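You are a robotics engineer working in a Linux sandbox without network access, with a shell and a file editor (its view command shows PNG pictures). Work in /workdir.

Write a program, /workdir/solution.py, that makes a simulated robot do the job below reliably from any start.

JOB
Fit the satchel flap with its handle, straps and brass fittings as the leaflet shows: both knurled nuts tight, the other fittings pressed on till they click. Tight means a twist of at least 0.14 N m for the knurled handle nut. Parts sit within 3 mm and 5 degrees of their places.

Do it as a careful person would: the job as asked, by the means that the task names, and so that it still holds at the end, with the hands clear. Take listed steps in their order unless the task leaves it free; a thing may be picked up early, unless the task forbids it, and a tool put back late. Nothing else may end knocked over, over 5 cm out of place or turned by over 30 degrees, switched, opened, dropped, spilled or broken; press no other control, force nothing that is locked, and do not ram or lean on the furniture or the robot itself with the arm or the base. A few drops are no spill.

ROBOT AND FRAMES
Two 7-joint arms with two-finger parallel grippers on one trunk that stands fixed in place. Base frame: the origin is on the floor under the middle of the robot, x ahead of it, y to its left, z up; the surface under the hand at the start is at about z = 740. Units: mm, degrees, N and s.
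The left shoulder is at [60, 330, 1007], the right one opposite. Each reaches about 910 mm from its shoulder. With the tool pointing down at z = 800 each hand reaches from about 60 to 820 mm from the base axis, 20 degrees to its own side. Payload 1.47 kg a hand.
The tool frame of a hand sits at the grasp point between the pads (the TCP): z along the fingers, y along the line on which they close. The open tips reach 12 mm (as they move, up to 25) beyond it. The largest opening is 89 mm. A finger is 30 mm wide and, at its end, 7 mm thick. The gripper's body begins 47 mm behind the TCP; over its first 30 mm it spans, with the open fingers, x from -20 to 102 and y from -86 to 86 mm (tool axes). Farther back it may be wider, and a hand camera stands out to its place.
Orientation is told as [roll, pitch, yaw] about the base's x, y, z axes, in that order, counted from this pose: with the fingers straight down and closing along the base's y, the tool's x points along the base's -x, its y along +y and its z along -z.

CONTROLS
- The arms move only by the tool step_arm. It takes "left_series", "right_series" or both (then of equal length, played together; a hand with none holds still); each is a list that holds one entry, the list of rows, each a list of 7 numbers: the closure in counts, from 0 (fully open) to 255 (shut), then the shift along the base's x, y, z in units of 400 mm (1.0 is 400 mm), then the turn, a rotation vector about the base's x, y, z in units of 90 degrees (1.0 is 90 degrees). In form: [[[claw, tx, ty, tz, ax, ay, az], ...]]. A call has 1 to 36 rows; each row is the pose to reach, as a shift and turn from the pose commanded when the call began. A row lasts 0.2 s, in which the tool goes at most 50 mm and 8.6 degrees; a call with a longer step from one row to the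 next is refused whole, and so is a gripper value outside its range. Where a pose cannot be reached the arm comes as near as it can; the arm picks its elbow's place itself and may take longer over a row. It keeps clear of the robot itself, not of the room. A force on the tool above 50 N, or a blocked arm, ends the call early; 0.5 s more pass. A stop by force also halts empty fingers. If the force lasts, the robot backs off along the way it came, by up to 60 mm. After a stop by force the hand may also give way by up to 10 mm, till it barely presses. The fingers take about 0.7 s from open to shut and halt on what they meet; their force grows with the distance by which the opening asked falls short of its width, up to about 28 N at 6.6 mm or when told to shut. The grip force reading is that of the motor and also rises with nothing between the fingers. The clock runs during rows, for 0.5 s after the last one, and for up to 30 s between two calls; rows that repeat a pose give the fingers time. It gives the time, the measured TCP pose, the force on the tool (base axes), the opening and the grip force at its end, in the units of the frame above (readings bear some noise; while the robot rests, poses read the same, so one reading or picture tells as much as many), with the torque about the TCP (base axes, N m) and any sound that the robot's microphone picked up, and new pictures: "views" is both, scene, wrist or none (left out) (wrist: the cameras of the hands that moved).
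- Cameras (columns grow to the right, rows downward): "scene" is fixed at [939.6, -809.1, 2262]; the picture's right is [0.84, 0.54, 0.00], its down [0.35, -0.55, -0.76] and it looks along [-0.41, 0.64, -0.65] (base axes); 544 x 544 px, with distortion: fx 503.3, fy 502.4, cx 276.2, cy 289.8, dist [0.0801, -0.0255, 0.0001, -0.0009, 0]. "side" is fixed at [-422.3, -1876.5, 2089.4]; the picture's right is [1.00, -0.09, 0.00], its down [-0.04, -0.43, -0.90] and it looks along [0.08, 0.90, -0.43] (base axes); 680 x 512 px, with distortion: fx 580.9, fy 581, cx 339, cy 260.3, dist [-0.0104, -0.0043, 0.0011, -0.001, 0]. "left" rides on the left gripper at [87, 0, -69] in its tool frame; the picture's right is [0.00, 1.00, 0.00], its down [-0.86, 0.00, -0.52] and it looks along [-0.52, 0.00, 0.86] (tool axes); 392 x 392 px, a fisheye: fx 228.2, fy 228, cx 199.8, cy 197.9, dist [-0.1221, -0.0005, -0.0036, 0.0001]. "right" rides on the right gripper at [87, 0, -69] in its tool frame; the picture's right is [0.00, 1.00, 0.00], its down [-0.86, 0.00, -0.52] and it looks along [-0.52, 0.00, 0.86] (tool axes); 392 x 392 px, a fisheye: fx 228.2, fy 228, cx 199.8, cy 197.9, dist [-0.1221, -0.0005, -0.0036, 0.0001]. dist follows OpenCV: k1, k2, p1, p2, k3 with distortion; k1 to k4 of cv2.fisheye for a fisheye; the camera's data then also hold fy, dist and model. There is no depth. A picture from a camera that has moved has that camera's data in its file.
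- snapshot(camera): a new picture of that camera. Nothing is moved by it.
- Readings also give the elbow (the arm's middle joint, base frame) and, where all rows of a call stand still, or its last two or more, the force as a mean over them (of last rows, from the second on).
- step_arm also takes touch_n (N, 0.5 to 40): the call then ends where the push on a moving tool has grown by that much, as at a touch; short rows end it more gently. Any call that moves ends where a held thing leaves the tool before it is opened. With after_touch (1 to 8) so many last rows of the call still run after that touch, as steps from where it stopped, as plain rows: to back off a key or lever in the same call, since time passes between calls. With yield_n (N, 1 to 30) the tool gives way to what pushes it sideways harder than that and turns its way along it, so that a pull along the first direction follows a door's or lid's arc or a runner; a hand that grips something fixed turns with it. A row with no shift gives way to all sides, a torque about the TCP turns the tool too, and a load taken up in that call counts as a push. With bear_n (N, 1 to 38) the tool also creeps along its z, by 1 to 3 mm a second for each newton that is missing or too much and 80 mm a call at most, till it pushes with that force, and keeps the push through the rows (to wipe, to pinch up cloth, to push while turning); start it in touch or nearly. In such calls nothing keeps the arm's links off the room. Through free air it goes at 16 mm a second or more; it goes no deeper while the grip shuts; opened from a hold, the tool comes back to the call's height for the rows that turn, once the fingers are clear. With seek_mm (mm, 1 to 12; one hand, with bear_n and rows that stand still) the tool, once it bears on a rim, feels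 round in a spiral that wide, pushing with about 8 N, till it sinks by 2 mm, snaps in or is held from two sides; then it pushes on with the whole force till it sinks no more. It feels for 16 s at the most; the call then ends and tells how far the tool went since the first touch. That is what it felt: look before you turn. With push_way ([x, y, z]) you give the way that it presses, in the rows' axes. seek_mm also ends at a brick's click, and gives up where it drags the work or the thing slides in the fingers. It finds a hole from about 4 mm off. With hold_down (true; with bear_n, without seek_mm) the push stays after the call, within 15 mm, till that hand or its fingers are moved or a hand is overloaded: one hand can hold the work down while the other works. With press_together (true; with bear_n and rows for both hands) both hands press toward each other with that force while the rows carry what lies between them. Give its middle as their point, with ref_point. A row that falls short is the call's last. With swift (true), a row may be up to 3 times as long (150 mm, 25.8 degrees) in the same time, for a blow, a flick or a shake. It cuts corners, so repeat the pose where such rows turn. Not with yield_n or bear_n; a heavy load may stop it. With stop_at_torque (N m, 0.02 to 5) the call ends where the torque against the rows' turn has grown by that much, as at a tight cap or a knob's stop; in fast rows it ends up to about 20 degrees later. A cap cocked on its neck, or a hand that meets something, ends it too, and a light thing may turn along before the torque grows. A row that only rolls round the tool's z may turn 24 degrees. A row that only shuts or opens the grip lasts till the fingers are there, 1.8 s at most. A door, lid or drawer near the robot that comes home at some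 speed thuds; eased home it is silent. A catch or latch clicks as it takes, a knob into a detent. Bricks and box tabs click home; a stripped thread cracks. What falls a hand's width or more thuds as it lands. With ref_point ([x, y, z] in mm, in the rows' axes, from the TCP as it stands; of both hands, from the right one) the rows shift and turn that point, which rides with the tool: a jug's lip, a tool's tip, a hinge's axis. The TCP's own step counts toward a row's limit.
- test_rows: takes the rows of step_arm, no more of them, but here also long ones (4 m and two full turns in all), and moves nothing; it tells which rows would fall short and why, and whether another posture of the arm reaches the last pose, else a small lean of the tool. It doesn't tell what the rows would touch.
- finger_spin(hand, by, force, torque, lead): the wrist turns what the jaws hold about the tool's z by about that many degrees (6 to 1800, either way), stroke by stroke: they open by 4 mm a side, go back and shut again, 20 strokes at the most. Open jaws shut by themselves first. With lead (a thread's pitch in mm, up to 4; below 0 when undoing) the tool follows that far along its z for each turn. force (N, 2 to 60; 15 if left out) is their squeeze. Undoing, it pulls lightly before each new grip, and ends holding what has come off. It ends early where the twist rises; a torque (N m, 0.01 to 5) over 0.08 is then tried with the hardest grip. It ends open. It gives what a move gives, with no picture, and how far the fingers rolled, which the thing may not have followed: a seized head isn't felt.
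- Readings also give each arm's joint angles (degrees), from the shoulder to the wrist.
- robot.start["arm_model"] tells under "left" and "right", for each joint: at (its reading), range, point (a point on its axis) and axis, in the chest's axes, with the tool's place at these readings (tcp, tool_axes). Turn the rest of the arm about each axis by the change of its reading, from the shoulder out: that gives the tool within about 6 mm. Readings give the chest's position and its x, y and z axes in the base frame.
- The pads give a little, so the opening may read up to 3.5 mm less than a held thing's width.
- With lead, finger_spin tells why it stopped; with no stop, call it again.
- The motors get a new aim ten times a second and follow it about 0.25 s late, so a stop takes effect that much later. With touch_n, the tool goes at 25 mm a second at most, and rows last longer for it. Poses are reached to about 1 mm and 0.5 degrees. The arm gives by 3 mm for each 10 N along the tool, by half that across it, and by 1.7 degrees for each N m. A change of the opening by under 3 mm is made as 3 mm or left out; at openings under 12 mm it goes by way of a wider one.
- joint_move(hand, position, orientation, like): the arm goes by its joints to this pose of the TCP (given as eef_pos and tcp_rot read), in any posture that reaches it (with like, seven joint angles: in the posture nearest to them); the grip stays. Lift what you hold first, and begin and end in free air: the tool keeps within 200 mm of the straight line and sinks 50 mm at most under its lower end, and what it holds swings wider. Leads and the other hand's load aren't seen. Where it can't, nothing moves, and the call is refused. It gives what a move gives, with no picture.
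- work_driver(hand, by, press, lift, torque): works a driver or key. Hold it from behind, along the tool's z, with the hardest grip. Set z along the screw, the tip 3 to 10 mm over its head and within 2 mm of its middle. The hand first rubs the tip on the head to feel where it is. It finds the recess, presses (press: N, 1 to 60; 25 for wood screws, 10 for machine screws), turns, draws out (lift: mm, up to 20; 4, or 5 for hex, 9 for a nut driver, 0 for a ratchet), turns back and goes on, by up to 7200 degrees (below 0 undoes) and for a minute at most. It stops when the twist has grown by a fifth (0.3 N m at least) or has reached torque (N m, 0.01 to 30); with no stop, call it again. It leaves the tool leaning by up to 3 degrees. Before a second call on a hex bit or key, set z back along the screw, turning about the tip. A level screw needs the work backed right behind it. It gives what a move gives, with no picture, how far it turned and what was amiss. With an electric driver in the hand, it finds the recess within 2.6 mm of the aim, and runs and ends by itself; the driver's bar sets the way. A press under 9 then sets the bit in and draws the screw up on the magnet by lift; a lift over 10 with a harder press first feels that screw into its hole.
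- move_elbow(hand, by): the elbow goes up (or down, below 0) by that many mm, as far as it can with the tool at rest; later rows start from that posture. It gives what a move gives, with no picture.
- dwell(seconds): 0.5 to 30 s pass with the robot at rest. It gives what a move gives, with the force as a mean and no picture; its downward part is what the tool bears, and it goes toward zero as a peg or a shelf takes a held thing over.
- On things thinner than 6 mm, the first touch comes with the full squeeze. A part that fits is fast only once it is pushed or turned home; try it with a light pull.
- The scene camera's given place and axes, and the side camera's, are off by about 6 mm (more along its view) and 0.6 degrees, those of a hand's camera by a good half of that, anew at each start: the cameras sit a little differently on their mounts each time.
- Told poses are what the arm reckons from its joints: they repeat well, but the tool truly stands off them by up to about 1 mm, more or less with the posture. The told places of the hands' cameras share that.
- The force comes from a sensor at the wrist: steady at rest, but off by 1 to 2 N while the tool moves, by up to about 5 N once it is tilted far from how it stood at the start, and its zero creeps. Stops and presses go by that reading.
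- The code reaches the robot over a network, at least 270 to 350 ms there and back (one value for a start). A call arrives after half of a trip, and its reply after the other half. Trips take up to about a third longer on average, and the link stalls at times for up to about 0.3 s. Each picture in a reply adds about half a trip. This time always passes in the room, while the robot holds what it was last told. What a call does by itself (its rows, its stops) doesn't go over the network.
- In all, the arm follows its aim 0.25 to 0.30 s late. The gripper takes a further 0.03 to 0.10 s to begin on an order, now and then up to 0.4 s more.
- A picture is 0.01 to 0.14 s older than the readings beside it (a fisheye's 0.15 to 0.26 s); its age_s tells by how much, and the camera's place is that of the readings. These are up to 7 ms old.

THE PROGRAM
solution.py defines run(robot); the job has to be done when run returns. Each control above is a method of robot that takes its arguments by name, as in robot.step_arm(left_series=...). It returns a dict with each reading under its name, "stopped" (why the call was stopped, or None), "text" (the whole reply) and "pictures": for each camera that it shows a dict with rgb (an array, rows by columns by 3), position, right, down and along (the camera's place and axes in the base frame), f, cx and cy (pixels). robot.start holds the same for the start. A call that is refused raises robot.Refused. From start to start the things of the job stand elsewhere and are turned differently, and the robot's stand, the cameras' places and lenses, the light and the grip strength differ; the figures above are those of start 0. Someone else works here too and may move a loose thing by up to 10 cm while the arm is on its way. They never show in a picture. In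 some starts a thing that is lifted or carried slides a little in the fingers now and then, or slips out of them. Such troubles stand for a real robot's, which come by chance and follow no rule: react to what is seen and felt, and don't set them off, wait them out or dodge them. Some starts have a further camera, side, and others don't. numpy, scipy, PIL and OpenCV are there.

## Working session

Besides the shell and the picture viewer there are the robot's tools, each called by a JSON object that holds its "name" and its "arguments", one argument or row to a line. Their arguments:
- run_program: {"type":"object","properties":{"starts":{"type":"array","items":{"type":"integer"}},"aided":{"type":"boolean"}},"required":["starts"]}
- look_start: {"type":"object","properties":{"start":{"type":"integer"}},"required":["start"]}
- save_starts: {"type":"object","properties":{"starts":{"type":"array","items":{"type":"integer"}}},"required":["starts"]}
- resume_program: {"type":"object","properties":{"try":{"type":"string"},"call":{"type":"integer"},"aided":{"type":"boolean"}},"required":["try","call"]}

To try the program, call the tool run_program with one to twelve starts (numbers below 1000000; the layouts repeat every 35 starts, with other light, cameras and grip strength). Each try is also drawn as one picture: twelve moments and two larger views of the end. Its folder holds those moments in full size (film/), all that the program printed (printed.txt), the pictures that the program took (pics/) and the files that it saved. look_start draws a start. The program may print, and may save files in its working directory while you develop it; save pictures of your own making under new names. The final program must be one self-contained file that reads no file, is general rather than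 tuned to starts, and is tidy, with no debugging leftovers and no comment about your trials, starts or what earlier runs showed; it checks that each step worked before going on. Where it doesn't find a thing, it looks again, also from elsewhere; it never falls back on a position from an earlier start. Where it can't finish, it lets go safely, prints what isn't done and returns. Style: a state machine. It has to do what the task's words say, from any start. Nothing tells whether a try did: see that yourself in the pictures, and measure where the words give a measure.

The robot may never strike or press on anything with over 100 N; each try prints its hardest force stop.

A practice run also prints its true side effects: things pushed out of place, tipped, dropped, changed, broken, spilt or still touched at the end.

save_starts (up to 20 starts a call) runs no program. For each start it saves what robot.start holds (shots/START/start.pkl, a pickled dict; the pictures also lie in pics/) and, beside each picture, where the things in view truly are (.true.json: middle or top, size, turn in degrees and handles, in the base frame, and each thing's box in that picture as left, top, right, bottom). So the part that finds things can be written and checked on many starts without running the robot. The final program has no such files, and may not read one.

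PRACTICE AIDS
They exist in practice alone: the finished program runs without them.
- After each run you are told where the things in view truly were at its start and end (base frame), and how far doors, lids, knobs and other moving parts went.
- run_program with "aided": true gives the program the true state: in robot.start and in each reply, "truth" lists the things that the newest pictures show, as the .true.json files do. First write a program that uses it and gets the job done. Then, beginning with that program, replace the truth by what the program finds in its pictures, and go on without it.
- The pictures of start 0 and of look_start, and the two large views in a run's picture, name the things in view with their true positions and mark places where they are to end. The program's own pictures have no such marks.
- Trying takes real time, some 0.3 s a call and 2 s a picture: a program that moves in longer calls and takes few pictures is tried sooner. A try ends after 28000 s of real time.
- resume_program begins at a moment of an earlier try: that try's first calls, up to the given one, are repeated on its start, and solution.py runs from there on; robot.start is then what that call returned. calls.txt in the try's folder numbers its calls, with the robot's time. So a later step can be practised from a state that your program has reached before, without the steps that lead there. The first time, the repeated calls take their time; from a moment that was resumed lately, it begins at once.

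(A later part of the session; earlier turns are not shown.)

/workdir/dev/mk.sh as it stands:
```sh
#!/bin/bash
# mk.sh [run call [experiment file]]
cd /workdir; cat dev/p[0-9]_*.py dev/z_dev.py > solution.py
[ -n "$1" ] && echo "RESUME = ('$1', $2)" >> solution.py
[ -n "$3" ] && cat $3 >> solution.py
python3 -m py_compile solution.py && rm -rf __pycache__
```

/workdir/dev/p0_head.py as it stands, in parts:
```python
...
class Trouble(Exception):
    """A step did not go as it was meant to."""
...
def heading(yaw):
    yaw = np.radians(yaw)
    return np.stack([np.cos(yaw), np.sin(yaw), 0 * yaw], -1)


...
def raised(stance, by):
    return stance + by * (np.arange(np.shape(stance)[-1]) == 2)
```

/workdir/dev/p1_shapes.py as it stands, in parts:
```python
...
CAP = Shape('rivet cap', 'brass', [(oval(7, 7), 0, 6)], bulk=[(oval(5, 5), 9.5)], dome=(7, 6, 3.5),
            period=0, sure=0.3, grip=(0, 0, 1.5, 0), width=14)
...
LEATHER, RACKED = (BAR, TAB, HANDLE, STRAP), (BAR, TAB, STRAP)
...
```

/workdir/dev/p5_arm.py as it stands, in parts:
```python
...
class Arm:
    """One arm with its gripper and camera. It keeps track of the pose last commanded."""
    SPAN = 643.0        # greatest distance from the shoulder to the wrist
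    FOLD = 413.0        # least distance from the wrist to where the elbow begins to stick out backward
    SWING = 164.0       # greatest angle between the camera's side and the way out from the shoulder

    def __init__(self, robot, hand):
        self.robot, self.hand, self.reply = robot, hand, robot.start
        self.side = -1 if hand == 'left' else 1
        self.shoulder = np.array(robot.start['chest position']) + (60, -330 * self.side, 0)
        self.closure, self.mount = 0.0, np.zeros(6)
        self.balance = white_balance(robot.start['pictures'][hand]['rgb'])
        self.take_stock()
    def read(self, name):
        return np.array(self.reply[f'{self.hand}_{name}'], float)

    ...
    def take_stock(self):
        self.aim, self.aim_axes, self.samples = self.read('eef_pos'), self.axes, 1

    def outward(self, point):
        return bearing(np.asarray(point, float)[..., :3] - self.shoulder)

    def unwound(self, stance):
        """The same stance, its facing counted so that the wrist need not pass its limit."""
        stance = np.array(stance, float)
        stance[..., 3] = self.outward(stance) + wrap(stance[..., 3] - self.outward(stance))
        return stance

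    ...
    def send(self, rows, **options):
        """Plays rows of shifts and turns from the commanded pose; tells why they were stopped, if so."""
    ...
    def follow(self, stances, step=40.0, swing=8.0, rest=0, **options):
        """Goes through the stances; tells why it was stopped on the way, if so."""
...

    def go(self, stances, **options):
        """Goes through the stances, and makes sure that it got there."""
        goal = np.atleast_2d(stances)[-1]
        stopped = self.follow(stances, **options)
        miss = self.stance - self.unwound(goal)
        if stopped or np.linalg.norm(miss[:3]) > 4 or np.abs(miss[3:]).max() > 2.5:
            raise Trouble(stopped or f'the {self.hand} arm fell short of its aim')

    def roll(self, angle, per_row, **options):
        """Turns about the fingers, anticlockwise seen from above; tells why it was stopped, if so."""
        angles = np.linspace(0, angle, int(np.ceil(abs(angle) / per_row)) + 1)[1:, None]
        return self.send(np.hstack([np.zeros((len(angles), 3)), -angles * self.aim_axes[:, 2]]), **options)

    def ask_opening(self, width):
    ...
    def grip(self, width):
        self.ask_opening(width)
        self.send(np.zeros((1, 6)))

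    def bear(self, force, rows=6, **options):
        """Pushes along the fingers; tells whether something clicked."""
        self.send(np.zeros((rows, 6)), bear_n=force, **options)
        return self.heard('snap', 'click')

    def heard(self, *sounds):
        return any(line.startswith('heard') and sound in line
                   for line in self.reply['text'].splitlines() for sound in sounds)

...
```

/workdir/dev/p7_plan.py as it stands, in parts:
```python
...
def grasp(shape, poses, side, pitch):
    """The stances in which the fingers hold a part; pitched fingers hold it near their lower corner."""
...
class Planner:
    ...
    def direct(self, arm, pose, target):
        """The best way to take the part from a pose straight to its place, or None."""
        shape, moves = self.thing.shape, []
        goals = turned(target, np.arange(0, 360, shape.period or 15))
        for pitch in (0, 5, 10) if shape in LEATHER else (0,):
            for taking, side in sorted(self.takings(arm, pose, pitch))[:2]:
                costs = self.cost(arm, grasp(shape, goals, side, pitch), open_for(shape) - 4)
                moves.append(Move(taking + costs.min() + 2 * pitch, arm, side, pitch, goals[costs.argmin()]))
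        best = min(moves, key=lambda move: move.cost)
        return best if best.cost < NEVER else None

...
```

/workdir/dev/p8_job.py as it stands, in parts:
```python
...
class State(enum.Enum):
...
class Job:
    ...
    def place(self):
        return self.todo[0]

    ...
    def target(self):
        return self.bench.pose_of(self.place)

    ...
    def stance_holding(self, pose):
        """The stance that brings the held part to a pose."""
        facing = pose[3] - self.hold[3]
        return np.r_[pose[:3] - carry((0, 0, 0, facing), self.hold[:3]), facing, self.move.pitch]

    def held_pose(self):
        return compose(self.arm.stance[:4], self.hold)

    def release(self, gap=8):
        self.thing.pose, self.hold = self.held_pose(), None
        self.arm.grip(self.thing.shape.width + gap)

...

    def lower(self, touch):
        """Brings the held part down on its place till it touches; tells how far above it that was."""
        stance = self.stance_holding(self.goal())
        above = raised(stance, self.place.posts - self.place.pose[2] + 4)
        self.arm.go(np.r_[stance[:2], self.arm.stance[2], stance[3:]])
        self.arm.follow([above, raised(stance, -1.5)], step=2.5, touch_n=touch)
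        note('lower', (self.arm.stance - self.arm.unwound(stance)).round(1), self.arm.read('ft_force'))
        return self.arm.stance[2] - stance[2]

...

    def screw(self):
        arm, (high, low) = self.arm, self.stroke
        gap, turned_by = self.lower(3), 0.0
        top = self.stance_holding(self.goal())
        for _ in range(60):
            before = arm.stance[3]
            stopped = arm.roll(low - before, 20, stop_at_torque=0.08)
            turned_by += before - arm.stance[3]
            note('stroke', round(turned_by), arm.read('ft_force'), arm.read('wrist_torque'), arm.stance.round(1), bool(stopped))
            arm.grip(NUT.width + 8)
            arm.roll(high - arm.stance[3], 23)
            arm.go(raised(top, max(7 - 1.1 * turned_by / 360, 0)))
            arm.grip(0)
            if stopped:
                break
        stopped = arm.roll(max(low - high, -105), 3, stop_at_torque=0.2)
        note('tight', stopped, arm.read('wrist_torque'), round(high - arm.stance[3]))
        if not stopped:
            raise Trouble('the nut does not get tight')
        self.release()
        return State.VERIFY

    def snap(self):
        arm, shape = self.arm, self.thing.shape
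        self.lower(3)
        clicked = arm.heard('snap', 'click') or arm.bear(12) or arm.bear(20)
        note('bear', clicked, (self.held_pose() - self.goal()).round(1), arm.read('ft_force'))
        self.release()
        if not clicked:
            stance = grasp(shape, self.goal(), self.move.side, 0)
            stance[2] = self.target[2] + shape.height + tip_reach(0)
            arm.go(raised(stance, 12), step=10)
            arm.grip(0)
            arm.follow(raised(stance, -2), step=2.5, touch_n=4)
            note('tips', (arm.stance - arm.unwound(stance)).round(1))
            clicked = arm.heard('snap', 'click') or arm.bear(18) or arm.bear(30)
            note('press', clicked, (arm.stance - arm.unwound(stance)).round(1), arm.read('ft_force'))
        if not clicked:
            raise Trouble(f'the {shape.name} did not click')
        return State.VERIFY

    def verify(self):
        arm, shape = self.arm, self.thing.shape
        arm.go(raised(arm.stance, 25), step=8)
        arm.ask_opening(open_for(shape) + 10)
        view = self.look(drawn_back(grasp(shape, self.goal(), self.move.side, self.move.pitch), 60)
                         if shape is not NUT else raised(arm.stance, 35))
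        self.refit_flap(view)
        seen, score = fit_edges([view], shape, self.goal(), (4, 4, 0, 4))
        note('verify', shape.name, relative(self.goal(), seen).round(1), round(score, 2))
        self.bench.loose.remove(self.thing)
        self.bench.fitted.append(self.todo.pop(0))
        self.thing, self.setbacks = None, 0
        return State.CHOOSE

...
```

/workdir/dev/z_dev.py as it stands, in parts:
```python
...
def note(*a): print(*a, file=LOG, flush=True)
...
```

```bash
cd /workdir; python3 - <<'EOF'
p='/workdir/dev/p5_arm.py'; s=open(p).read()
a=s.index("    def go(self"); b=s.index("    def roll(")
s=s[:a]+'''    def go(self, stances, **options):
        """Goes through the stances, and makes sure that it got there."""
        goal = np.atleast_2d(stances)[-1]
        for way in (stances, goal):
            if self.follow(way, **options):
                raise Trouble(self.reply['stopped'])
            miss = self.stance - self.unwound(goal)
            if np.linalg.norm(miss[:3]) < 2 and np.abs(miss[3:]).max() < 2:
                return
            self.take_stock()
        raise Trouble(f'the {self.hand} arm fell short of its aim')

'''+s[b:]
a=s.index("    def bear(self"); b=s.index("    def heard(")
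s=s[:a]+'''    def press(self, forces):
        """Pushes straight down with rising forces till something clicks, eases off, and tells whether it did.
        The arm gives outward under a load, so it draws inward by as much."""
        def bear(force, before):
            inward = -self.SPRING * (force - before) * heading(self.outward(self.stance))
            self.send(np.tile(np.r_[inward, 0, 0, 0], (5, 1)), bear_n=force, push_way=[0, 0, -1])
            note('  bear', force, self.stance.round(1), self.read('ft_force'), self.heard('snap', 'click'))
            return self.heard('snap', 'click')

        clicked, load = self.heard('snap', 'click'), 0
        for force in forces:
            if not clicked:
                clicked, load = bear(force, load), force
        return bear(1, load) or clicked

'''+s[b:]
s=s.replace('''    SWING = 164.0 ''','''    SPRING = 0.2        # how far the hand gives outward for each newton that it presses down with
    SWING = 164.0 ''')
open(p,'w').write(s)

p='/workdir/dev/p7_plan.py'; s=open(p).read()
s=s.replace("for pitch in (0, 5, 10) if shape in LEATHER else (0,):","for pitch in (0, 5, 10) if shape in LEATHER else (0, 15, 20) if shape is CAP else (0,):")
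s=s.replace("taking + costs.min() + 2 * pitch","taking + costs.min() + pitch")
open(p,'w').write(s)

p='/workdir/dev/p8_job.py'; s=open(p).read()
a=s.index("    def lower(self, touch):"); b=s.index("    def screw(self):")
s=s[:a]+'''    def gap(self):
        """How far the held part is above its place."""
        return self.held_pose()[2] - self.target[2]

    def lower(self, touch):
        """Brings the held part down on its place till it touches. If it is perched on the posts, feels for them."""
        arm, stance, posts = self.arm, self.stance_holding(self.goal()), self.place.posts - self.place.pose[2]
        arm.go(np.r_[stance[:2], arm.stance[2], stance[3:]])
        arm.follow([raised(stance, posts + 4), raised(stance, -1.5)], step=2.5, touch_n=touch)
        note('lower', (arm.stance - arm.unwound(stance)).round(1), arm.read('ft_force'))
        if self.gap() > posts - (4 if self.thing.shape in LEATHER else 0.5):
            arm.send(np.zeros((6, 6)), bear_n=8, seek_mm=4, push_way=[0, 0, -1])
            note('seek', (arm.stance - arm.unwound(stance)).round(1), arm.read('ft_force'))
        if self.gap() > posts - (4 if self.thing.shape in LEATHER else 0.5):
            raise Trouble(f'the {self.thing.shape.name} does not go on its posts')

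    def lay(self):
        self.lower(5)
        self.release()
        return State.VERIFY

'''+s[b:]
s=s.replace("gap, turned_by = self.lower(3), 0.0\n","self.lower(3)\n        turned_by = 0.0\n")
a=s.index("    def snap(self):"); b=s.index("    def verify(self):")
s=s[:a]+'''    def snap(self):
        arm, shape = self.arm, self.thing.shape
        self.lower(3)
        seated = self.stance_holding(self.goal())
        clicked = arm.press((7, 14, 21))
        note('press', clicked, (arm.stance - arm.unwound(seated)).round(1), arm.read('ft_force'))
        self.release()
        if not clicked:
            arm.go(raised(grasp(shape, self.goal(), self.move.side, self.move.pitch), 1.5))
            arm.grip(0)
            clicked = arm.press((14, 22, 30))
            note('press again', clicked, (arm.stance - arm.unwound(seated)).round(1), arm.read('ft_force'))
            arm.grip(shape.width + 8)
        if not clicked:
            raise Trouble(f'the {shape.name} did not click')
        return State.VERIFY

'''+s[b:]
open(p,'w').write(s)
EOF
dev/mk.sh
```

```text
(no output)
```

{"name": "run_program", "arguments": {
  "starts": [5,4],
  "aided": true
}}

```text
start 5: the program ran to its end; ended at 171 s after 43 calls; force stops 0; side effects: none; picture: runs/027_start5/film.png
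truly, at the start (base frame, mm): satchel flap middle [546.0, 278.0, 753.0], turned -88.0 degrees; handle bar middle [511.0, 534.0, 756.0], turned -11.0 degrees; pointed strap middle [524.0, 592.0, 756.0], turned -101.0 degrees; pointed strap middle [535.0, 651.0, 756.0], turned -101.0 degrees; ring tab middle [611.0, 69.0, 758.0], turned 12.0 degrees; ring tab middle [624.0, 10.0, 758.0], turned 12.0 degrees; rolled handle middle [377.0, 321.0, 765.0], turned 92.0 degrees; knurled handle nut middle [456.0, 14.0, 748.0], turned -108.0 degrees; strap keeper middle [456.0, -135.0, 744.0], turned -7.0 degrees; knurled handle nut middle [431.0, -40.0, 748.0], turned 134.0 degrees; strap keeper middle [515.0, -183.0, 744.0], turned 139.0 degrees; rivet cap middle [324.0, 307.0, 745.0], turned -30.0 degrees; rivet cap middle [390.0, 104.0, 745.0], turned 8.0 degrees; rivet cap middle [391.0, 164.0, 745.0], turned 38.0 degrees; rivet cap middle [511.0, 54.0, 745.0], turned 131.0 degrees; rivet cap middle [486.0, -39.0, 745.0], turned 60.0 degrees
truly, at the end (base frame, mm): satchel flap middle [546.0, 277.0, 753.0], turned -88.0 degrees; handle bar middle [616.0, 281.0, 747.0], turned -88.0 degrees; pointed strap middle [524.0, 592.0, 756.0], turned -101.0 degrees; pointed strap middle [535.0, 651.0, 756.0], turned -101.0 degrees; ring tab middle [620.0, 126.0, 749.0], turned -49.0 degrees; ring tab middle [624.0, 10.0, 758.0], turned 12.0 degrees; rolled handle middle [377.0, 321.0, 765.0], turned 92.0 degrees; knurled handle nut middle [456.0, 14.0, 748.0], turned -108.0 degrees; strap keeper middle [456.0, -135.0, 744.0], turned -7.0 degrees; knurled handle nut middle [431.0, -40.0, 748.0], turned 134.0 degrees; strap keeper middle [515.0, -183.0, 744.0], turned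 139.0 degrees; rivet cap middle [324.0, 307.0, 745.0], turned -30.0 degrees; rivet cap middle [390.0, 104.0, 745.0], turned 8.0 degrees; rivet cap middle [511.0, 54.0, 745.0], turned 131.0 degrees; rivet cap middle [486.0, -39.0, 745.0], turned 60.0 degrees; rivet cap middle [418.0, -86.0, 745.0], turned 8.0 degrees
align: stopped in row 13 (left hand): the held thing left the tool; the commanded pose is now the measured one
pick: the fingers met something above the ring tab
pick: the fingers met something above the ring tab
pick: the fingers met something above the ring tab
not done: ring tab
not done: ring tab
not done: rolled handle
not done: knurled handle nut
not done: knurled handle nut
not done: pointed strap
not done: pointed strap
not done: rivet cap
not done: rivet cap
not done: rivet cap
not done: rivet cap
not done: rivet cap
not done: rivet cap
not done: strap keeper
not done: strap keeper
not done: name card frame
not done: oval turn lock

start 4: the program ran to its end; ended at 817 s after 328 calls; force stops 0; side effects: none; picture: runs/027_start4/film.png
truly, at the start (base frame, mm): satchel flap middle [620.0, 268.0, 753.0], turned -91.0 degrees; handle bar middle [622.0, 531.0, 756.0], turned -6.0 degrees; pointed strap middle [629.0, 591.0, 756.0], turned -96.0 degrees; pointed strap middle [635.0, 650.0, 756.0], turned -96.0 degrees; ring tab middle [639.0, 43.0, 758.0], turned 11.0 degrees; ring tab middle [650.0, -15.0, 758.0], turned 11.0 degrees; rolled handle middle [439.0, 311.0, 765.0], turned 94.0 degrees; knurled handle nut middle [488.0, -199.0, 748.0], turned 150.0 degrees; strap keeper middle [540.0, -1.0, 744.0], turned 89.0 degrees; knurled handle nut middle [414.0, -72.0, 748.0], turned -35.0 degrees; strap keeper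 middle [663.0, -144.0, 744.0], turned 165.0 degrees; rivet cap middle [430.0, 63.0, 745.0], turned 84.0 degrees; rivet cap middle [480.0, -39.0, 745.0], turned 94.0 degrees; rivet cap middle [522.0, 54.0, 745.0], turned 21.0 degrees; rivet cap middle [373.0, 380.0, 745.0], turned 98.0 degrees; rivet cap middle [381.0, 160.0, 745.0], turned 177.0 degrees
truly, at the end (base frame, mm): satchel flap middle [619.0, 273.0, 753.0], turned -92.0 degrees; handle bar middle [689.0, 270.0, 747.0], turned -92.0 degrees; pointed strap middle [557.0, 189.0, 747.0], turned -92.0 degrees; pointed strap middle [563.0, 360.0, 747.0], turned -92.0 degrees; ring tab middle [685.0, 156.0, 753.0], turned -92.0 degrees; ring tab middle [692.0, 385.0, 753.0], turned 88.0 degrees; rolled handle middle [688.0, 271.0, 778.0], turned 88.0 degrees; knurled handle nut middle [691.0, 357.0, 765.0], turned -90.0 degrees; strap keeper middle [540.0, -1.0, 744.0], turned 89.0 degrees; knurled handle nut middle [686.0, 185.0, 765.0], turned -94.0 degrees; strap keeper middle [663.0, -144.0, 744.0], turned 165.0 degrees; rivet cap middle [584.0, 189.0, 754.0], turned 123.0 degrees; rivet cap middle [621.0, 188.0, 754.0], turned 35.0 degrees; rivet cap middle [685.0, 153.0, 758.0], turned -83.0 degrees; rivet cap middle [626.0, 357.0, 754.0], turned -67.0 degrees; oval turn lock middle [412.0, -180.0, 749.0], turned -144.0 degrees
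align: stopped in row 5 (left hand): the held thing left the tool; the commanded pose is now the measured one
find: the rivet cap does not stay where it is seen
find: the rivet cap does not stay where it is seen
find: the rivet cap does not stay where it is seen
find: the rivet cap does not stay where it is seen
not done: rivet cap
not done: strap keeper
not done: strap keeper
not done: name card frame
not done: oval turn lock
```

```bash
cd /workdir; ls dev runs | head -100; wc -l dev/p*.py dev/z_dev.py; cat dev/mk.sh
```

```text
dev:
base.py
cal5.pkl
calib0.py
cam.py
col.py
dv.py
e1.py
e10.py
e11.py
e12.py
e2.py
e3.py
e4.py
e5.py
e6.py
e7.py
e8.py
e9.py
kin.py
lay.py
mk.sh
mont.py
old
p0_head.py
p1_shapes.py
p2_view.py
p3_find.py
p5_arm.py
p6_bench.py
p7_plan.py
p8_job.py
pr.sh
prep.py
s1.py
s2.py
t1.py
v1.py
v2.py
v3.py
x1.py
x2.py
xlib.py
z_dev.py

runs:
002_start0
003_start0
004_start5
005_start5
006_start5
007_start5
008_start5
009_start5
010_start5
011_start5
012_start5
013_start5
014_start5
015_start5
016_start0
016_start11
016_start7
016_start9
017_start1
017_start10
017_start11
017_start18
017_start7
017_start9
018_start18
019_start18
020_start18
021_start5
022_start5
023_start5
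024_start5
025_start5
026_start5
027_start4
027_start5
   98 dev/p0_head.py
  150 dev/p1_shapes.py
  125 dev/p2_view.py
  155 dev/p3_find.py
  173 dev/p5_arm.py
  135 dev/p6_bench.py
  135 dev/p7_plan.py
  362 dev/p8_job.py
   18 dev/prep.py
  116 dev/z_dev.py
 1467 total
#!/bin/bash
# mk.sh [run call [experiment file]]
cd /workdir; cat dev/p[0-9]_*.py dev/z_dev.py > solution.py
[ -n "$1" ] && echo "RESUME = ('$1', $2)" >> solution.py
[ -n "$3" ] && cat $3 >> solution.py
python3 -m py_compile solution.py && rm -rf __pycache__
```

```bash
cd /workdir; cat dev/p0_head.py dev/p1_shapes.py dev/p2_view.py
```

```text
"""Fits the satchel flap with its handle, straps and brass fittings, in the leaflet's order.

Lengths are in mm and angles in degrees. A pose is (x, y, z, yaw) of a part's underside middle.
A stance is (x, y, z, facing, pitch) of a tool: its camera stands out toward facing, and pitch
leans the fingers that way, about the line on which they close.
"""
import enum
import functools
import itertools
from collections import namedtuple

import cv2
import numpy as np
from scipy.ndimage import maximum_filter1d, median_filter
from scipy.optimize import least_squares
from scipy.spatial.transform import Rotation

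UP = np.array([0.0, 0.0, 1.0])
TABLE = 740.0
CAMERA_IN_TOOL = np.array([86.8, 0.0, -69.5])


class Trouble(Exception):
    """A step did not go as it was meant to."""


def unit(v):
    v = np.asarray(v, float)
    return v / (np.linalg.norm(v, axis=-1, keepdims=True) + 1e-12)


def wrap(angle, period=360.0):
    return (angle + period / 2) % period - period / 2


def heading(yaw):
    yaw = np.radians(yaw)
    return np.stack([np.cos(yaw), np.sin(yaw), 0 * yaw], -1)


def bearing(v):
    return np.degrees(np.arctan2(v[..., 1], v[..., 0]))


def apart(a, b):
    """Distance in the table's plane."""
    return np.linalg.norm(np.asarray(a, float)[..., :2] - np.asarray(b, float)[..., :2], axis=-1)


def turn(rotvec):
    return Rotation.from_rotvec(rotvec, degrees=True).as_matrix()


def rotvec_of(matrix):
    return Rotation.from_matrix(matrix).as_rotvec(degrees=True)


def carry(poses, points):
    """Points of a part's own frame in the base frame, for one pose or an array of poses."""
    poses, points = np.asarray(poses, float), np.asarray(points, float)
    poses = poses.reshape(poses.shape[:-1] + (1,) * (points.ndim - 1) + (4,))
    c, s = np.cos(np.radians(poses[..., 3])), np.sin(np.radians(poses[..., 3]))
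    x, y, z = points[..., 0], points[..., 1], points[..., 2]
    return np.stack([poses[..., 0] + c * x - s * y, poses[..., 1] + s * x + c * y, poses[..., 2] + z], -1)


def local(pose, points):
    """Points of the base frame in a part's own frame."""
    pose = np.asarray(pose, float)
    offset, way = np.asarray(points, float) - pose[..., :3], heading(pose[..., 3])
    return np.stack([(offset * way).sum(-1), (offset * np.cross(UP, way)).sum(-1), offset[..., 2]], -1)


def compose(pose, inner):
    return np.append(carry(pose, inner[:3]), pose[3] + inner[3])


def relative(pose, outer):
    return np.append(local(pose[:4], outer[:3]), outer[3] - pose[3])


def tool_axes(stances):
    """The tool's x, y and z axes, as columns."""
    stances = np.asarray(stances, float)
    ahead, pitch = heading(stances[..., 3]), np.radians(stances[..., 4:5])
    x, z = ahead * np.cos(pitch) + UP * np.sin(pitch), ahead * np.sin(pitch) - UP * np.cos(pitch)
    return np.stack([x, np.cross(z, x), z], -1)


def stance_for(point, in_tool, facing, pitch=0.0):
    """The stances that bring a point of the tool to points of the room."""
    stances = np.stack(np.broadcast_arrays(*np.moveaxis(point, -1, 0)[:3], facing, pitch), -1).astype(float)
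    stances[..., :3] -= tool_axes(stances) @ in_tool
    return stances


def raised(stance, by):
    return stance + by * (np.arange(np.shape(stance)[-1]) == 2)


# ---------------------------------------------------------------- the things of the job

def oval(a, b, x=0.0, y=0.0):
    t = np.linspace(0, 2 * np.pi, 48, endpoint=False)
    return np.stack([x + a * np.cos(t), y + b * np.sin(t)], 1)


def slab(x0, x1, half, radii=0.5):
    """Outline of a rectangle with rounded corners, anticlockwise from its +x, +y corner."""
    corners = zip((x1, x0, x0, x1), (half, half, -half, -half), np.broadcast_to(radii, 4))
    points = []
    for k, (x, y, r) in enumerate(corners):
        t = np.radians(np.linspace(0, 90, 13) + 90 * k)
        centre = np.array([x - r * (1 if k in (0, 3) else -1), y - r * np.sign(y)])
        points.append(centre + r * np.stack([np.cos(t), np.sin(t)], 1))
    return np.vstack(points)


def along_outline(outline, spacing):
    """Evenly spread points of a closed outline, with their tangents."""
    ring = np.vstack([outline, outline[:1]])
    length = np.r_[0, np.cumsum(np.linalg.norm(np.diff(ring, axis=0), axis=1))]
    at = np.linspace(0, length[-1], max(12, int(length[-1] / spacing)), endpoint=False)

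    def point(s):
        s = s % length[-1]
        return np.stack([np.interp(s, length, ring[:, 0]), np.interp(s, length, ring[:, 1]), 0 * s], 1)
    return point(at), unit(point(at + 0.3) - point(at - 0.3))


def probes_across(outline, low, high, spacing, gap):
    """Pairs of points on either side of a prism's outline: on its top, beside its top, beside its foot."""
    points, tangents = along_outline(outline, spacing)
    out = np.cross(tangents, UP) * gap
    return np.stack([points - out + high * UP, points + out + high * UP, points + out + low * UP], 1)


class Shape:
    """A kind of thing. Its prisms (outline, low, high) and marks (outline, height) give the edges
    that are looked for, its bulk (outline, high) what else stands in the way, its probes where its
    colour ends, and sure the score from which a match counts. It looks the same again after a turn
    by period; 0 stands for round. The fingertips take it at the pose grip, where it is width wide."""

    def __init__(self, name, colour, prisms, marks=(), bulk=(), probes=(), dome=None, period=360, grain=2.0,
                 hollow=0.0, sure=0.3, grip=(0, 0, 0, 0), width=0.0):
        self.name, self.colour, self.dome, self.sure = name, colour, dome, sure
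        self.period, self.grain, self.hollow = period, grain, hollow
        self.grip, self.width = np.array(grip, float), width
        self.sides = np.arange(0, 360, 180 if period else 15.0)
        self.bulk = [(outline, high) for outline, _, high in prisms] + list(bulk)
        self.height = max(high for _, high in self.bulk)
        self.corners = np.vstack([outline for outline, _ in self.bulk])
        self.radius = np.linalg.norm(self.corners, axis=1).max()
        spacing = np.clip(self.radius / 25, 1, 3)
        self.rims = [(*along_outline(outline, spacing), low, high) for outline, low, high in prisms]
        self.marks = [(*along_outline(outline, 0.8), z) for outline, z in marks]
        self.probes = np.vstack(probes or [probes_across(*prism, 4 * spacing, 1.5 * grain - 0.5) for prism in prisms])

    def edges(self, eye):
        """Points and tangents of the edges seen from eye, all in the thing's own frame."""
        points, tangents = [], []
        for p, t, low, high in self.rims:
            facing = (np.cross(t, UP) * unit(eye - p)).sum(1)
            shown = facing > -0.1 if self.dome else np.ones(len(p), bool)
            points += [p[shown] + high * UP, p[facing > 0.15] + low * UP]
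            tangents += [t[shown], t[facing > 0.15]]
        for p, t, z in self.marks:
            points.append(p + z * UP)
            tangents.append(t)
        if self.dome:
            radius, base, rise = self.dome
            size = np.array([radius, radius, rise])
            sight = unit((eye - base * UP) / size)
            side = unit(np.cross(sight, UP + 1e-3))
            t = np.linspace(0.15, np.pi - 0.15, 16)[:, None]
            back = np.cross(side, sight)
            points.append(base * UP + size * (side * np.cos(t) + back * np.sin(t)))
            tangents.append(unit(size * (back * np.cos(t) - side * np.sin(t))))
        return np.vstack(points), np.vstack(tangents)

    def covers(self, pose, points, margin=0.0):
        """Whether the points lie within the box around the thing, seen from above."""
        inner = local(pose, np.asarray(points)[..., :3])[..., :2]
        return ((inner > self.corners.min(0) - margin) & (inner < self.corners.max(0) + margin)).all(-1)


def holes(places, z):
    return [(oval(2.9, 2.9, x), z) for x in places]


def pegs(places, high):
    return [(oval(2.5, 2.5, side * x, y), high) for x, y in places for side in (-1, 1)]


def on_leaflet(across, up):
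    """Points of a leaflet's leaning face, from the middle of its foot; its x leads away from the reader."""
    across, up = np.broadcast_arrays(across, up)
    return np.stack([up * np.cos(np.radians(LEAFLET_SLOPE)), across, up * np.sin(np.radians(LEAFLET_SLOPE))], -1)


def leaflet_probes():
    across, up, half = np.linspace(-195, 195, 14), np.linspace(40, 220, 8), LEAFLET_SIZE[0] / 2
    pairs = [(on_leaflet(across, 6.0), on_leaflet(across, 0.0) - (7, 0, 0))]
    pairs += [(on_leaflet(side * (half - 5), up), on_leaflet(side * (half + 7), up)) for side in (-1, 1)]
    return [np.stack([inner, outer, outer], 1) for inner, outer in pairs]


LEAFLET_SIZE, LEAFLET_SLOPE = (420, 304), 60
LEAFLET = Shape('leaflet', 'white', [], bulk=[(slab(0, 240, 210), 265)], probes=leaflet_probes(), grain=6, hollow=20)
RACK = Shape('rack', 'wood', [(slab(-50, 50, 34), 0, 14)])
FLAP = Shape('satchel flap', 'red', [(slab(-145, 145, 105, (1, 1, 41, 41)), 0, 5)],
             bulk=pegs([(86, 70)], 25) + pegs([(118, 70)], 22) + pegs([(85, 5), (85, -32)], 16)
             + pegs([(67.5, -72), (102.5, -72), (14, -72), (24, -5)], 9.5),
             grain=8, sure=0.2, grip=(0, -5, 5.8, 90), width=52)
STITCHES, STITCH_HEIGHT = along_outline(slab(-140, 140, 100, (0.5, 0.5, 36, 36)), 4), 5.8
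BAR = Shape('handle bar', 'dark', [(slab(-131, 131, 14, 6), 0, 4)], holes((-118, -86, 86, 118), 4),
            period=180, grain=3, sure=0.21, grip=(0, 0, 0.5, 0), width=28)
STRAP = Shape('pointed strap', 'tan', [(np.array([[78, 11], [-61, 11], [-78, 0], [-61, -11], [78, -11.0]]), 0, 4)],
              holes((27, 64), 4), grain=3, sure=0.28, grip=(12, 0, 0.5, 0), width=22)
TAB = Shape('ring tab', 'tan', [(slab(-41, 22, 12, (0.5, 4, 4, 0.5)), 0, 4)], holes((-29, 3), 4),
            bulk=[(slab(14, 41, 16), 9)], grain=3, sure=0.28, grip=(-13, 0, 0.5, 0), width=24)
HANDLE = Shape('rolled handle', 'tan', [(slab(45, 100, 12, 8), 0, 4), (slab(-100, -45, 12, 8), 0, 4)],
               holes((-86, 86), 4), bulk=[(slab(-58, 58, 7), 22), (slab(-50, 50, 7), 38), (slab(-38, 38, 7), 51)],
               period=180, grain=3, hollow=45, sure=0.28, grip=(0, 0, 34, 0), width=14)
NUT = Shape('knurled handle nut', 'brass', [(oval(9.3, 9.3), 0, 16)], holes((0,), 16),
            period=0, hollow=6, sure=0.36, grip=(0, 0, 4, 0), width=18.6)
CAP = Shape('rivet cap', 'brass', [(oval(7, 7), 0, 6)], bulk=[(oval(5, 5), 9.5)], dome=(7, 6, 3.5),
            period=0, sure=0.3, grip=(0, 0, 1.5, 0), width=14)
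KEEPER = Shape('strap keeper', 'brass', [(slab(-23, 23, 6, 1.5), 0, 8.5)],
               period=180, sure=0.31, grip=(0, 0, 4.6, 0), width=12)
FRAME = Shape('name card frame', 'card', [(slab(-32, 32, 19, 3), 0, 8)], [(slab(-26, 26, 13), 8)],
              probes=[probes_across(slab(-26, 26, 13), 8, 8, 5, 3)], period=180, sure=0.35, grip=(0, 0, 2, 0), width=38)
LOCK = Shape('oval turn lock', 'brass', [(oval(22, 15), 0, 7)], bulk=[(slab(-11, 11, 3), 18)],
             period=180, sure=0.34, grip=(0, 0, 2, 0), width=30)

LARGEST_FIRST = (BAR, HANDLE, STRAP, TAB, FRAME, LOCK, KEEPER, NUT, CAP)
LEATHER, RACKED = (BAR, TAB, HANDLE, STRAP), (BAR, TAB, STRAP)

# The leaflet's steps: a part, its pose on the flap, and the height of the posts that take it.
Place = namedtuple('Place', 'shape pose posts')
PLACES = ([Place(BAR, (0, 70, 5, 0), 22), Place(TAB, (115, 70, 9, 0), 22), Place(TAB, (-115, 70, 9, 180), 22),
           Place(HANDLE, (0, 70, 13, 0), 25)]
          + [Place(NUT, (x, 70, 17, 0), 25) for x in (86, -86)]
          + [Place(STRAP, (x, -59, 5, 90), 16) for x in (85, -85)]
          + [Place(CAP, (x, 70, 13, 0), 22) for x in (118, -118)]
          + [Place(CAP, (x, y, 9, 0), 16) for x in (85, -85) for y in (5, -32)]
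          + [Place(KEEPER, (x, -72, 5, 0), 9.5) for x in (85, -85)]
          + [Place(FRAME, (0, -5, 5, 0), 9.5), Place(LOCK, (0, -72, 5, 0), 9.5)])


# ---------------------------------------------------------------- pictures

def tip_reach(opening):
    """How far the fingertips stand beyond the TCP."""
    return np.interp(opening, (0, 14, 26, 38, 50, 70, 89), (24.6, 25.0, 24.6, 23.8, 22.2, 18.0, 11.5))


def box_points(box, spacing):
    counts = [int(np.ceil(abs(b - a) / spacing)) + 1 for a, b in box]
    return np.array(list(itertools.product(*(np.linspace(a, b, n) for (a, b), n in zip(box, counts)))))


def finger_boxes(opening):
    """Boxes, in the tool's axes, around the fingertips, the fingers and their links."""
    tip, half = tip_reach(opening), opening / 2
    return [((-x, x), (side * max(half - inner, 0), side * (half + outer)), z) for side in (-1, 1)
            for x, inner, outer, z in ((15, 0, 7.5, (tip - 14, tip)), (15, 0, 15, (tip - 42, tip - 14)),
                                       (19, 2, 38, (-47, tip - 42)))]


def white_balance(rgb):
    """Gains that make the gripper's white body, at the foot of a hand camera's picture, grey."""
    rows, columns = rgb.shape[:2]
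    white = np.median(rgb[int(0.91 * rows):int(0.97 * rows), int(0.38 * columns):int(0.64 * columns)], (0, 1))
    return white.mean() / white


def ramp(value, zero, one):
    return np.clip((value - zero) / (one - zero), 0, 1)


def sample(image, uv, mode=cv2.INTER_LINEAR):
    flat = uv.reshape(-1, 2).astype(np.float32)
    count = len(flat)
    flat = np.pad(flat, ((0, 1024 - count % 1024), (0, 0))).reshape(-1, 1024, 2)
    values = cv2.remap(image, flat, None, mode)
    return values.reshape((-1,) + image.shape[2:])[:count].reshape(uv.shape[:-1] + image.shape[2:])


class View:
    """One picture of a hand camera."""
    ZOOM = 3

    def __init__(self, picture, arm):
        u, _, v = np.linalg.svd(np.array([picture['right'], picture['down'], picture['along']], float))
        self.told_axes, self.told_eye = u @ v, arm.read('eef_pos') + arm.axes @ CAMERA_IN_TOOL
        self.focus = np.array([picture['f'], picture['fy']], np.float32)
        self.middle = np.array([picture['cx'], picture['cy']], np.float32)
        self.dist = [float(k) for k in picture['dist']]
        self.stance = arm.stance
        self.remount(arm.mount)
        self.rgb = (picture['rgb'] * arm.balance).astype(np.float32)
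        self.clear = np.zeros(self.rgb.shape[:2], np.uint8)
        cv2.circle(self.clear, tuple(int(c) for c in self.middle), int(0.87 * self.focus[0]), 1, -1)
        self.clear[int(0.82 * len(self.clear)):] = 0
        for box in finger_boxes(arm.opening):
            self.hide(arm.read('eef_pos') + box_points(box, 10) @ arm.axes.T)
        self.clear = cv2.erode(self.clear, np.ones((3, 3), np.uint8))
        self.colours, self.slopes = colour_maps(self.rgb, self.clear), {}

    def remount(self, mount):
        """Applies the camera's offset from its told place: a shift and a turn in its own axes."""
        self.eye = self.told_eye + mount[:3] @ self.told_axes
        self.axes = turn(mount[3:]).T @ self.told_axes

    def project(self, points):
        c = (points - self.eye) @ self.axes.T
        r = np.hypot(c[..., 0], c[..., 1]) + 1e-9
        t = np.minimum(np.arctan2(r, c[..., 2]), 1.4)
        t2, k = t * t, self.dist
        scale = t * (1 + t2 * (k[0] + t2 * (k[1] + t2 * (k[2] + t2 * k[3])))) / r
        return c[..., :2] * scale[..., None] * self.focus + self.middle

    def hide(self, points):
        """Leaves out what lies behind the convex body through these points."""
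        cv2.fillConvexPoly(self.clear, cv2.convexHull(self.project(points).round().astype(np.int32)), 0)

    def at(self, image, points):
        return sample(image, self.project(points))

    def sees(self, points):
        return sample(self.clear, self.project(points), cv2.INTER_NEAREST) > 0

    def merit(self, points):
        """How well the picture shows level things at these points."""
        sight = self.eye - points
        return self.sees(points) * np.maximum(unit(sight)[..., 2], 0) ** 3 / np.linalg.norm(sight, axis=-1)

    def across(self, points, tangents):
        """Pixels of points on a line, and the line's normals in the picture."""
        uv = self.project(points)
        return uv, unit(self.project(points + 0.1 * tangents) - uv)[..., ::-1] * (1, -1)

    def edge_strength(self, uv, normals, blur):
        """How strongly the colour changes across the given directions."""
        if blur not in self.slopes:
            tone = cv2.GaussianBlur(np.log(self.rgb + 25), (0, 0), blur)
            grey = tone.mean(2, keepdims=True)
            tone = cv2.resize(grey + 1.6 * (tone - grey), None, fx=self.ZOOM, fy=self.ZOOM,
                              interpolation=cv2.INTER_LANCZOS4)
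            gain = self.ZOOM * np.hypot(blur, 0.9) / 8
            self.slopes[blur] = [cv2.Sobel(tone, -1, 1 - k, k, scale=gain) for k in (0, 1)]
        at = (uv + 0.5) * self.ZOOM - 0.5
        slope = sum(sample(self.slopes[blur][k], at) * normals[..., k:k + 1] for k in (0, 1))
        return np.linalg.norm(slope, axis=-1)


def colour_maps(rgb, clear):
    """For each colour, how likely each pixel has it, and a tint that drops by about one where it ends."""
    tone = np.log(cv2.GaussianBlur(rgb, (0, 0), 0.7) + 6)
    warm, gold = tone[..., 0] - tone[..., 1], tone[..., 1] - tone[..., 2]
    light = tone.mean(2) - np.log(np.median(rgb[clear > 0].mean(1)) + 6)
    grey = ramp(np.hypot(warm, gold), 0.4, 0.25)
    tan = cv2.GaussianBlur(np.minimum(warm - 0.6 * gold, 0.3 * gold), (0, 0), 0.8)
    maps = {'brass': (ramp(gold - warm, 0.3, 0.5) * ramp(gold, 0.4, 0.55), (gold - 0.7 * warm) / 0.3),
            'tan': (ramp(tan, 0.02, 0.06) * ramp(warm, 0.18, 0.28), tan / 0.05),
            'wood': (ramp(warm, 0.06, 0.12) * ramp(gold, 0.2, 0.3) * ramp(gold - warm, 0.45, 0.35), light),
            'red': (ramp(warm - gold, 0.15, 0.3) * ramp(warm, 0.25, 0.4), (warm - gold) / 0.3),
            'dark': (grey * ramp(light, 0.1, -0.15), -light / 0.3),
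            'white': (grey * ramp(light, -0.5, -0.2), tone[..., 2] / 0.4),
            'card': (grey * ramp(light, 0.0, 0.25), -gold / 0.3),
            'mat': (ramp(np.hypot(warm + 0.09, gold + 0.05), 0.22, 0.14), light)}
    return {name: np.dstack(pair).astype(np.float32) for name, pair in maps.items()}
```

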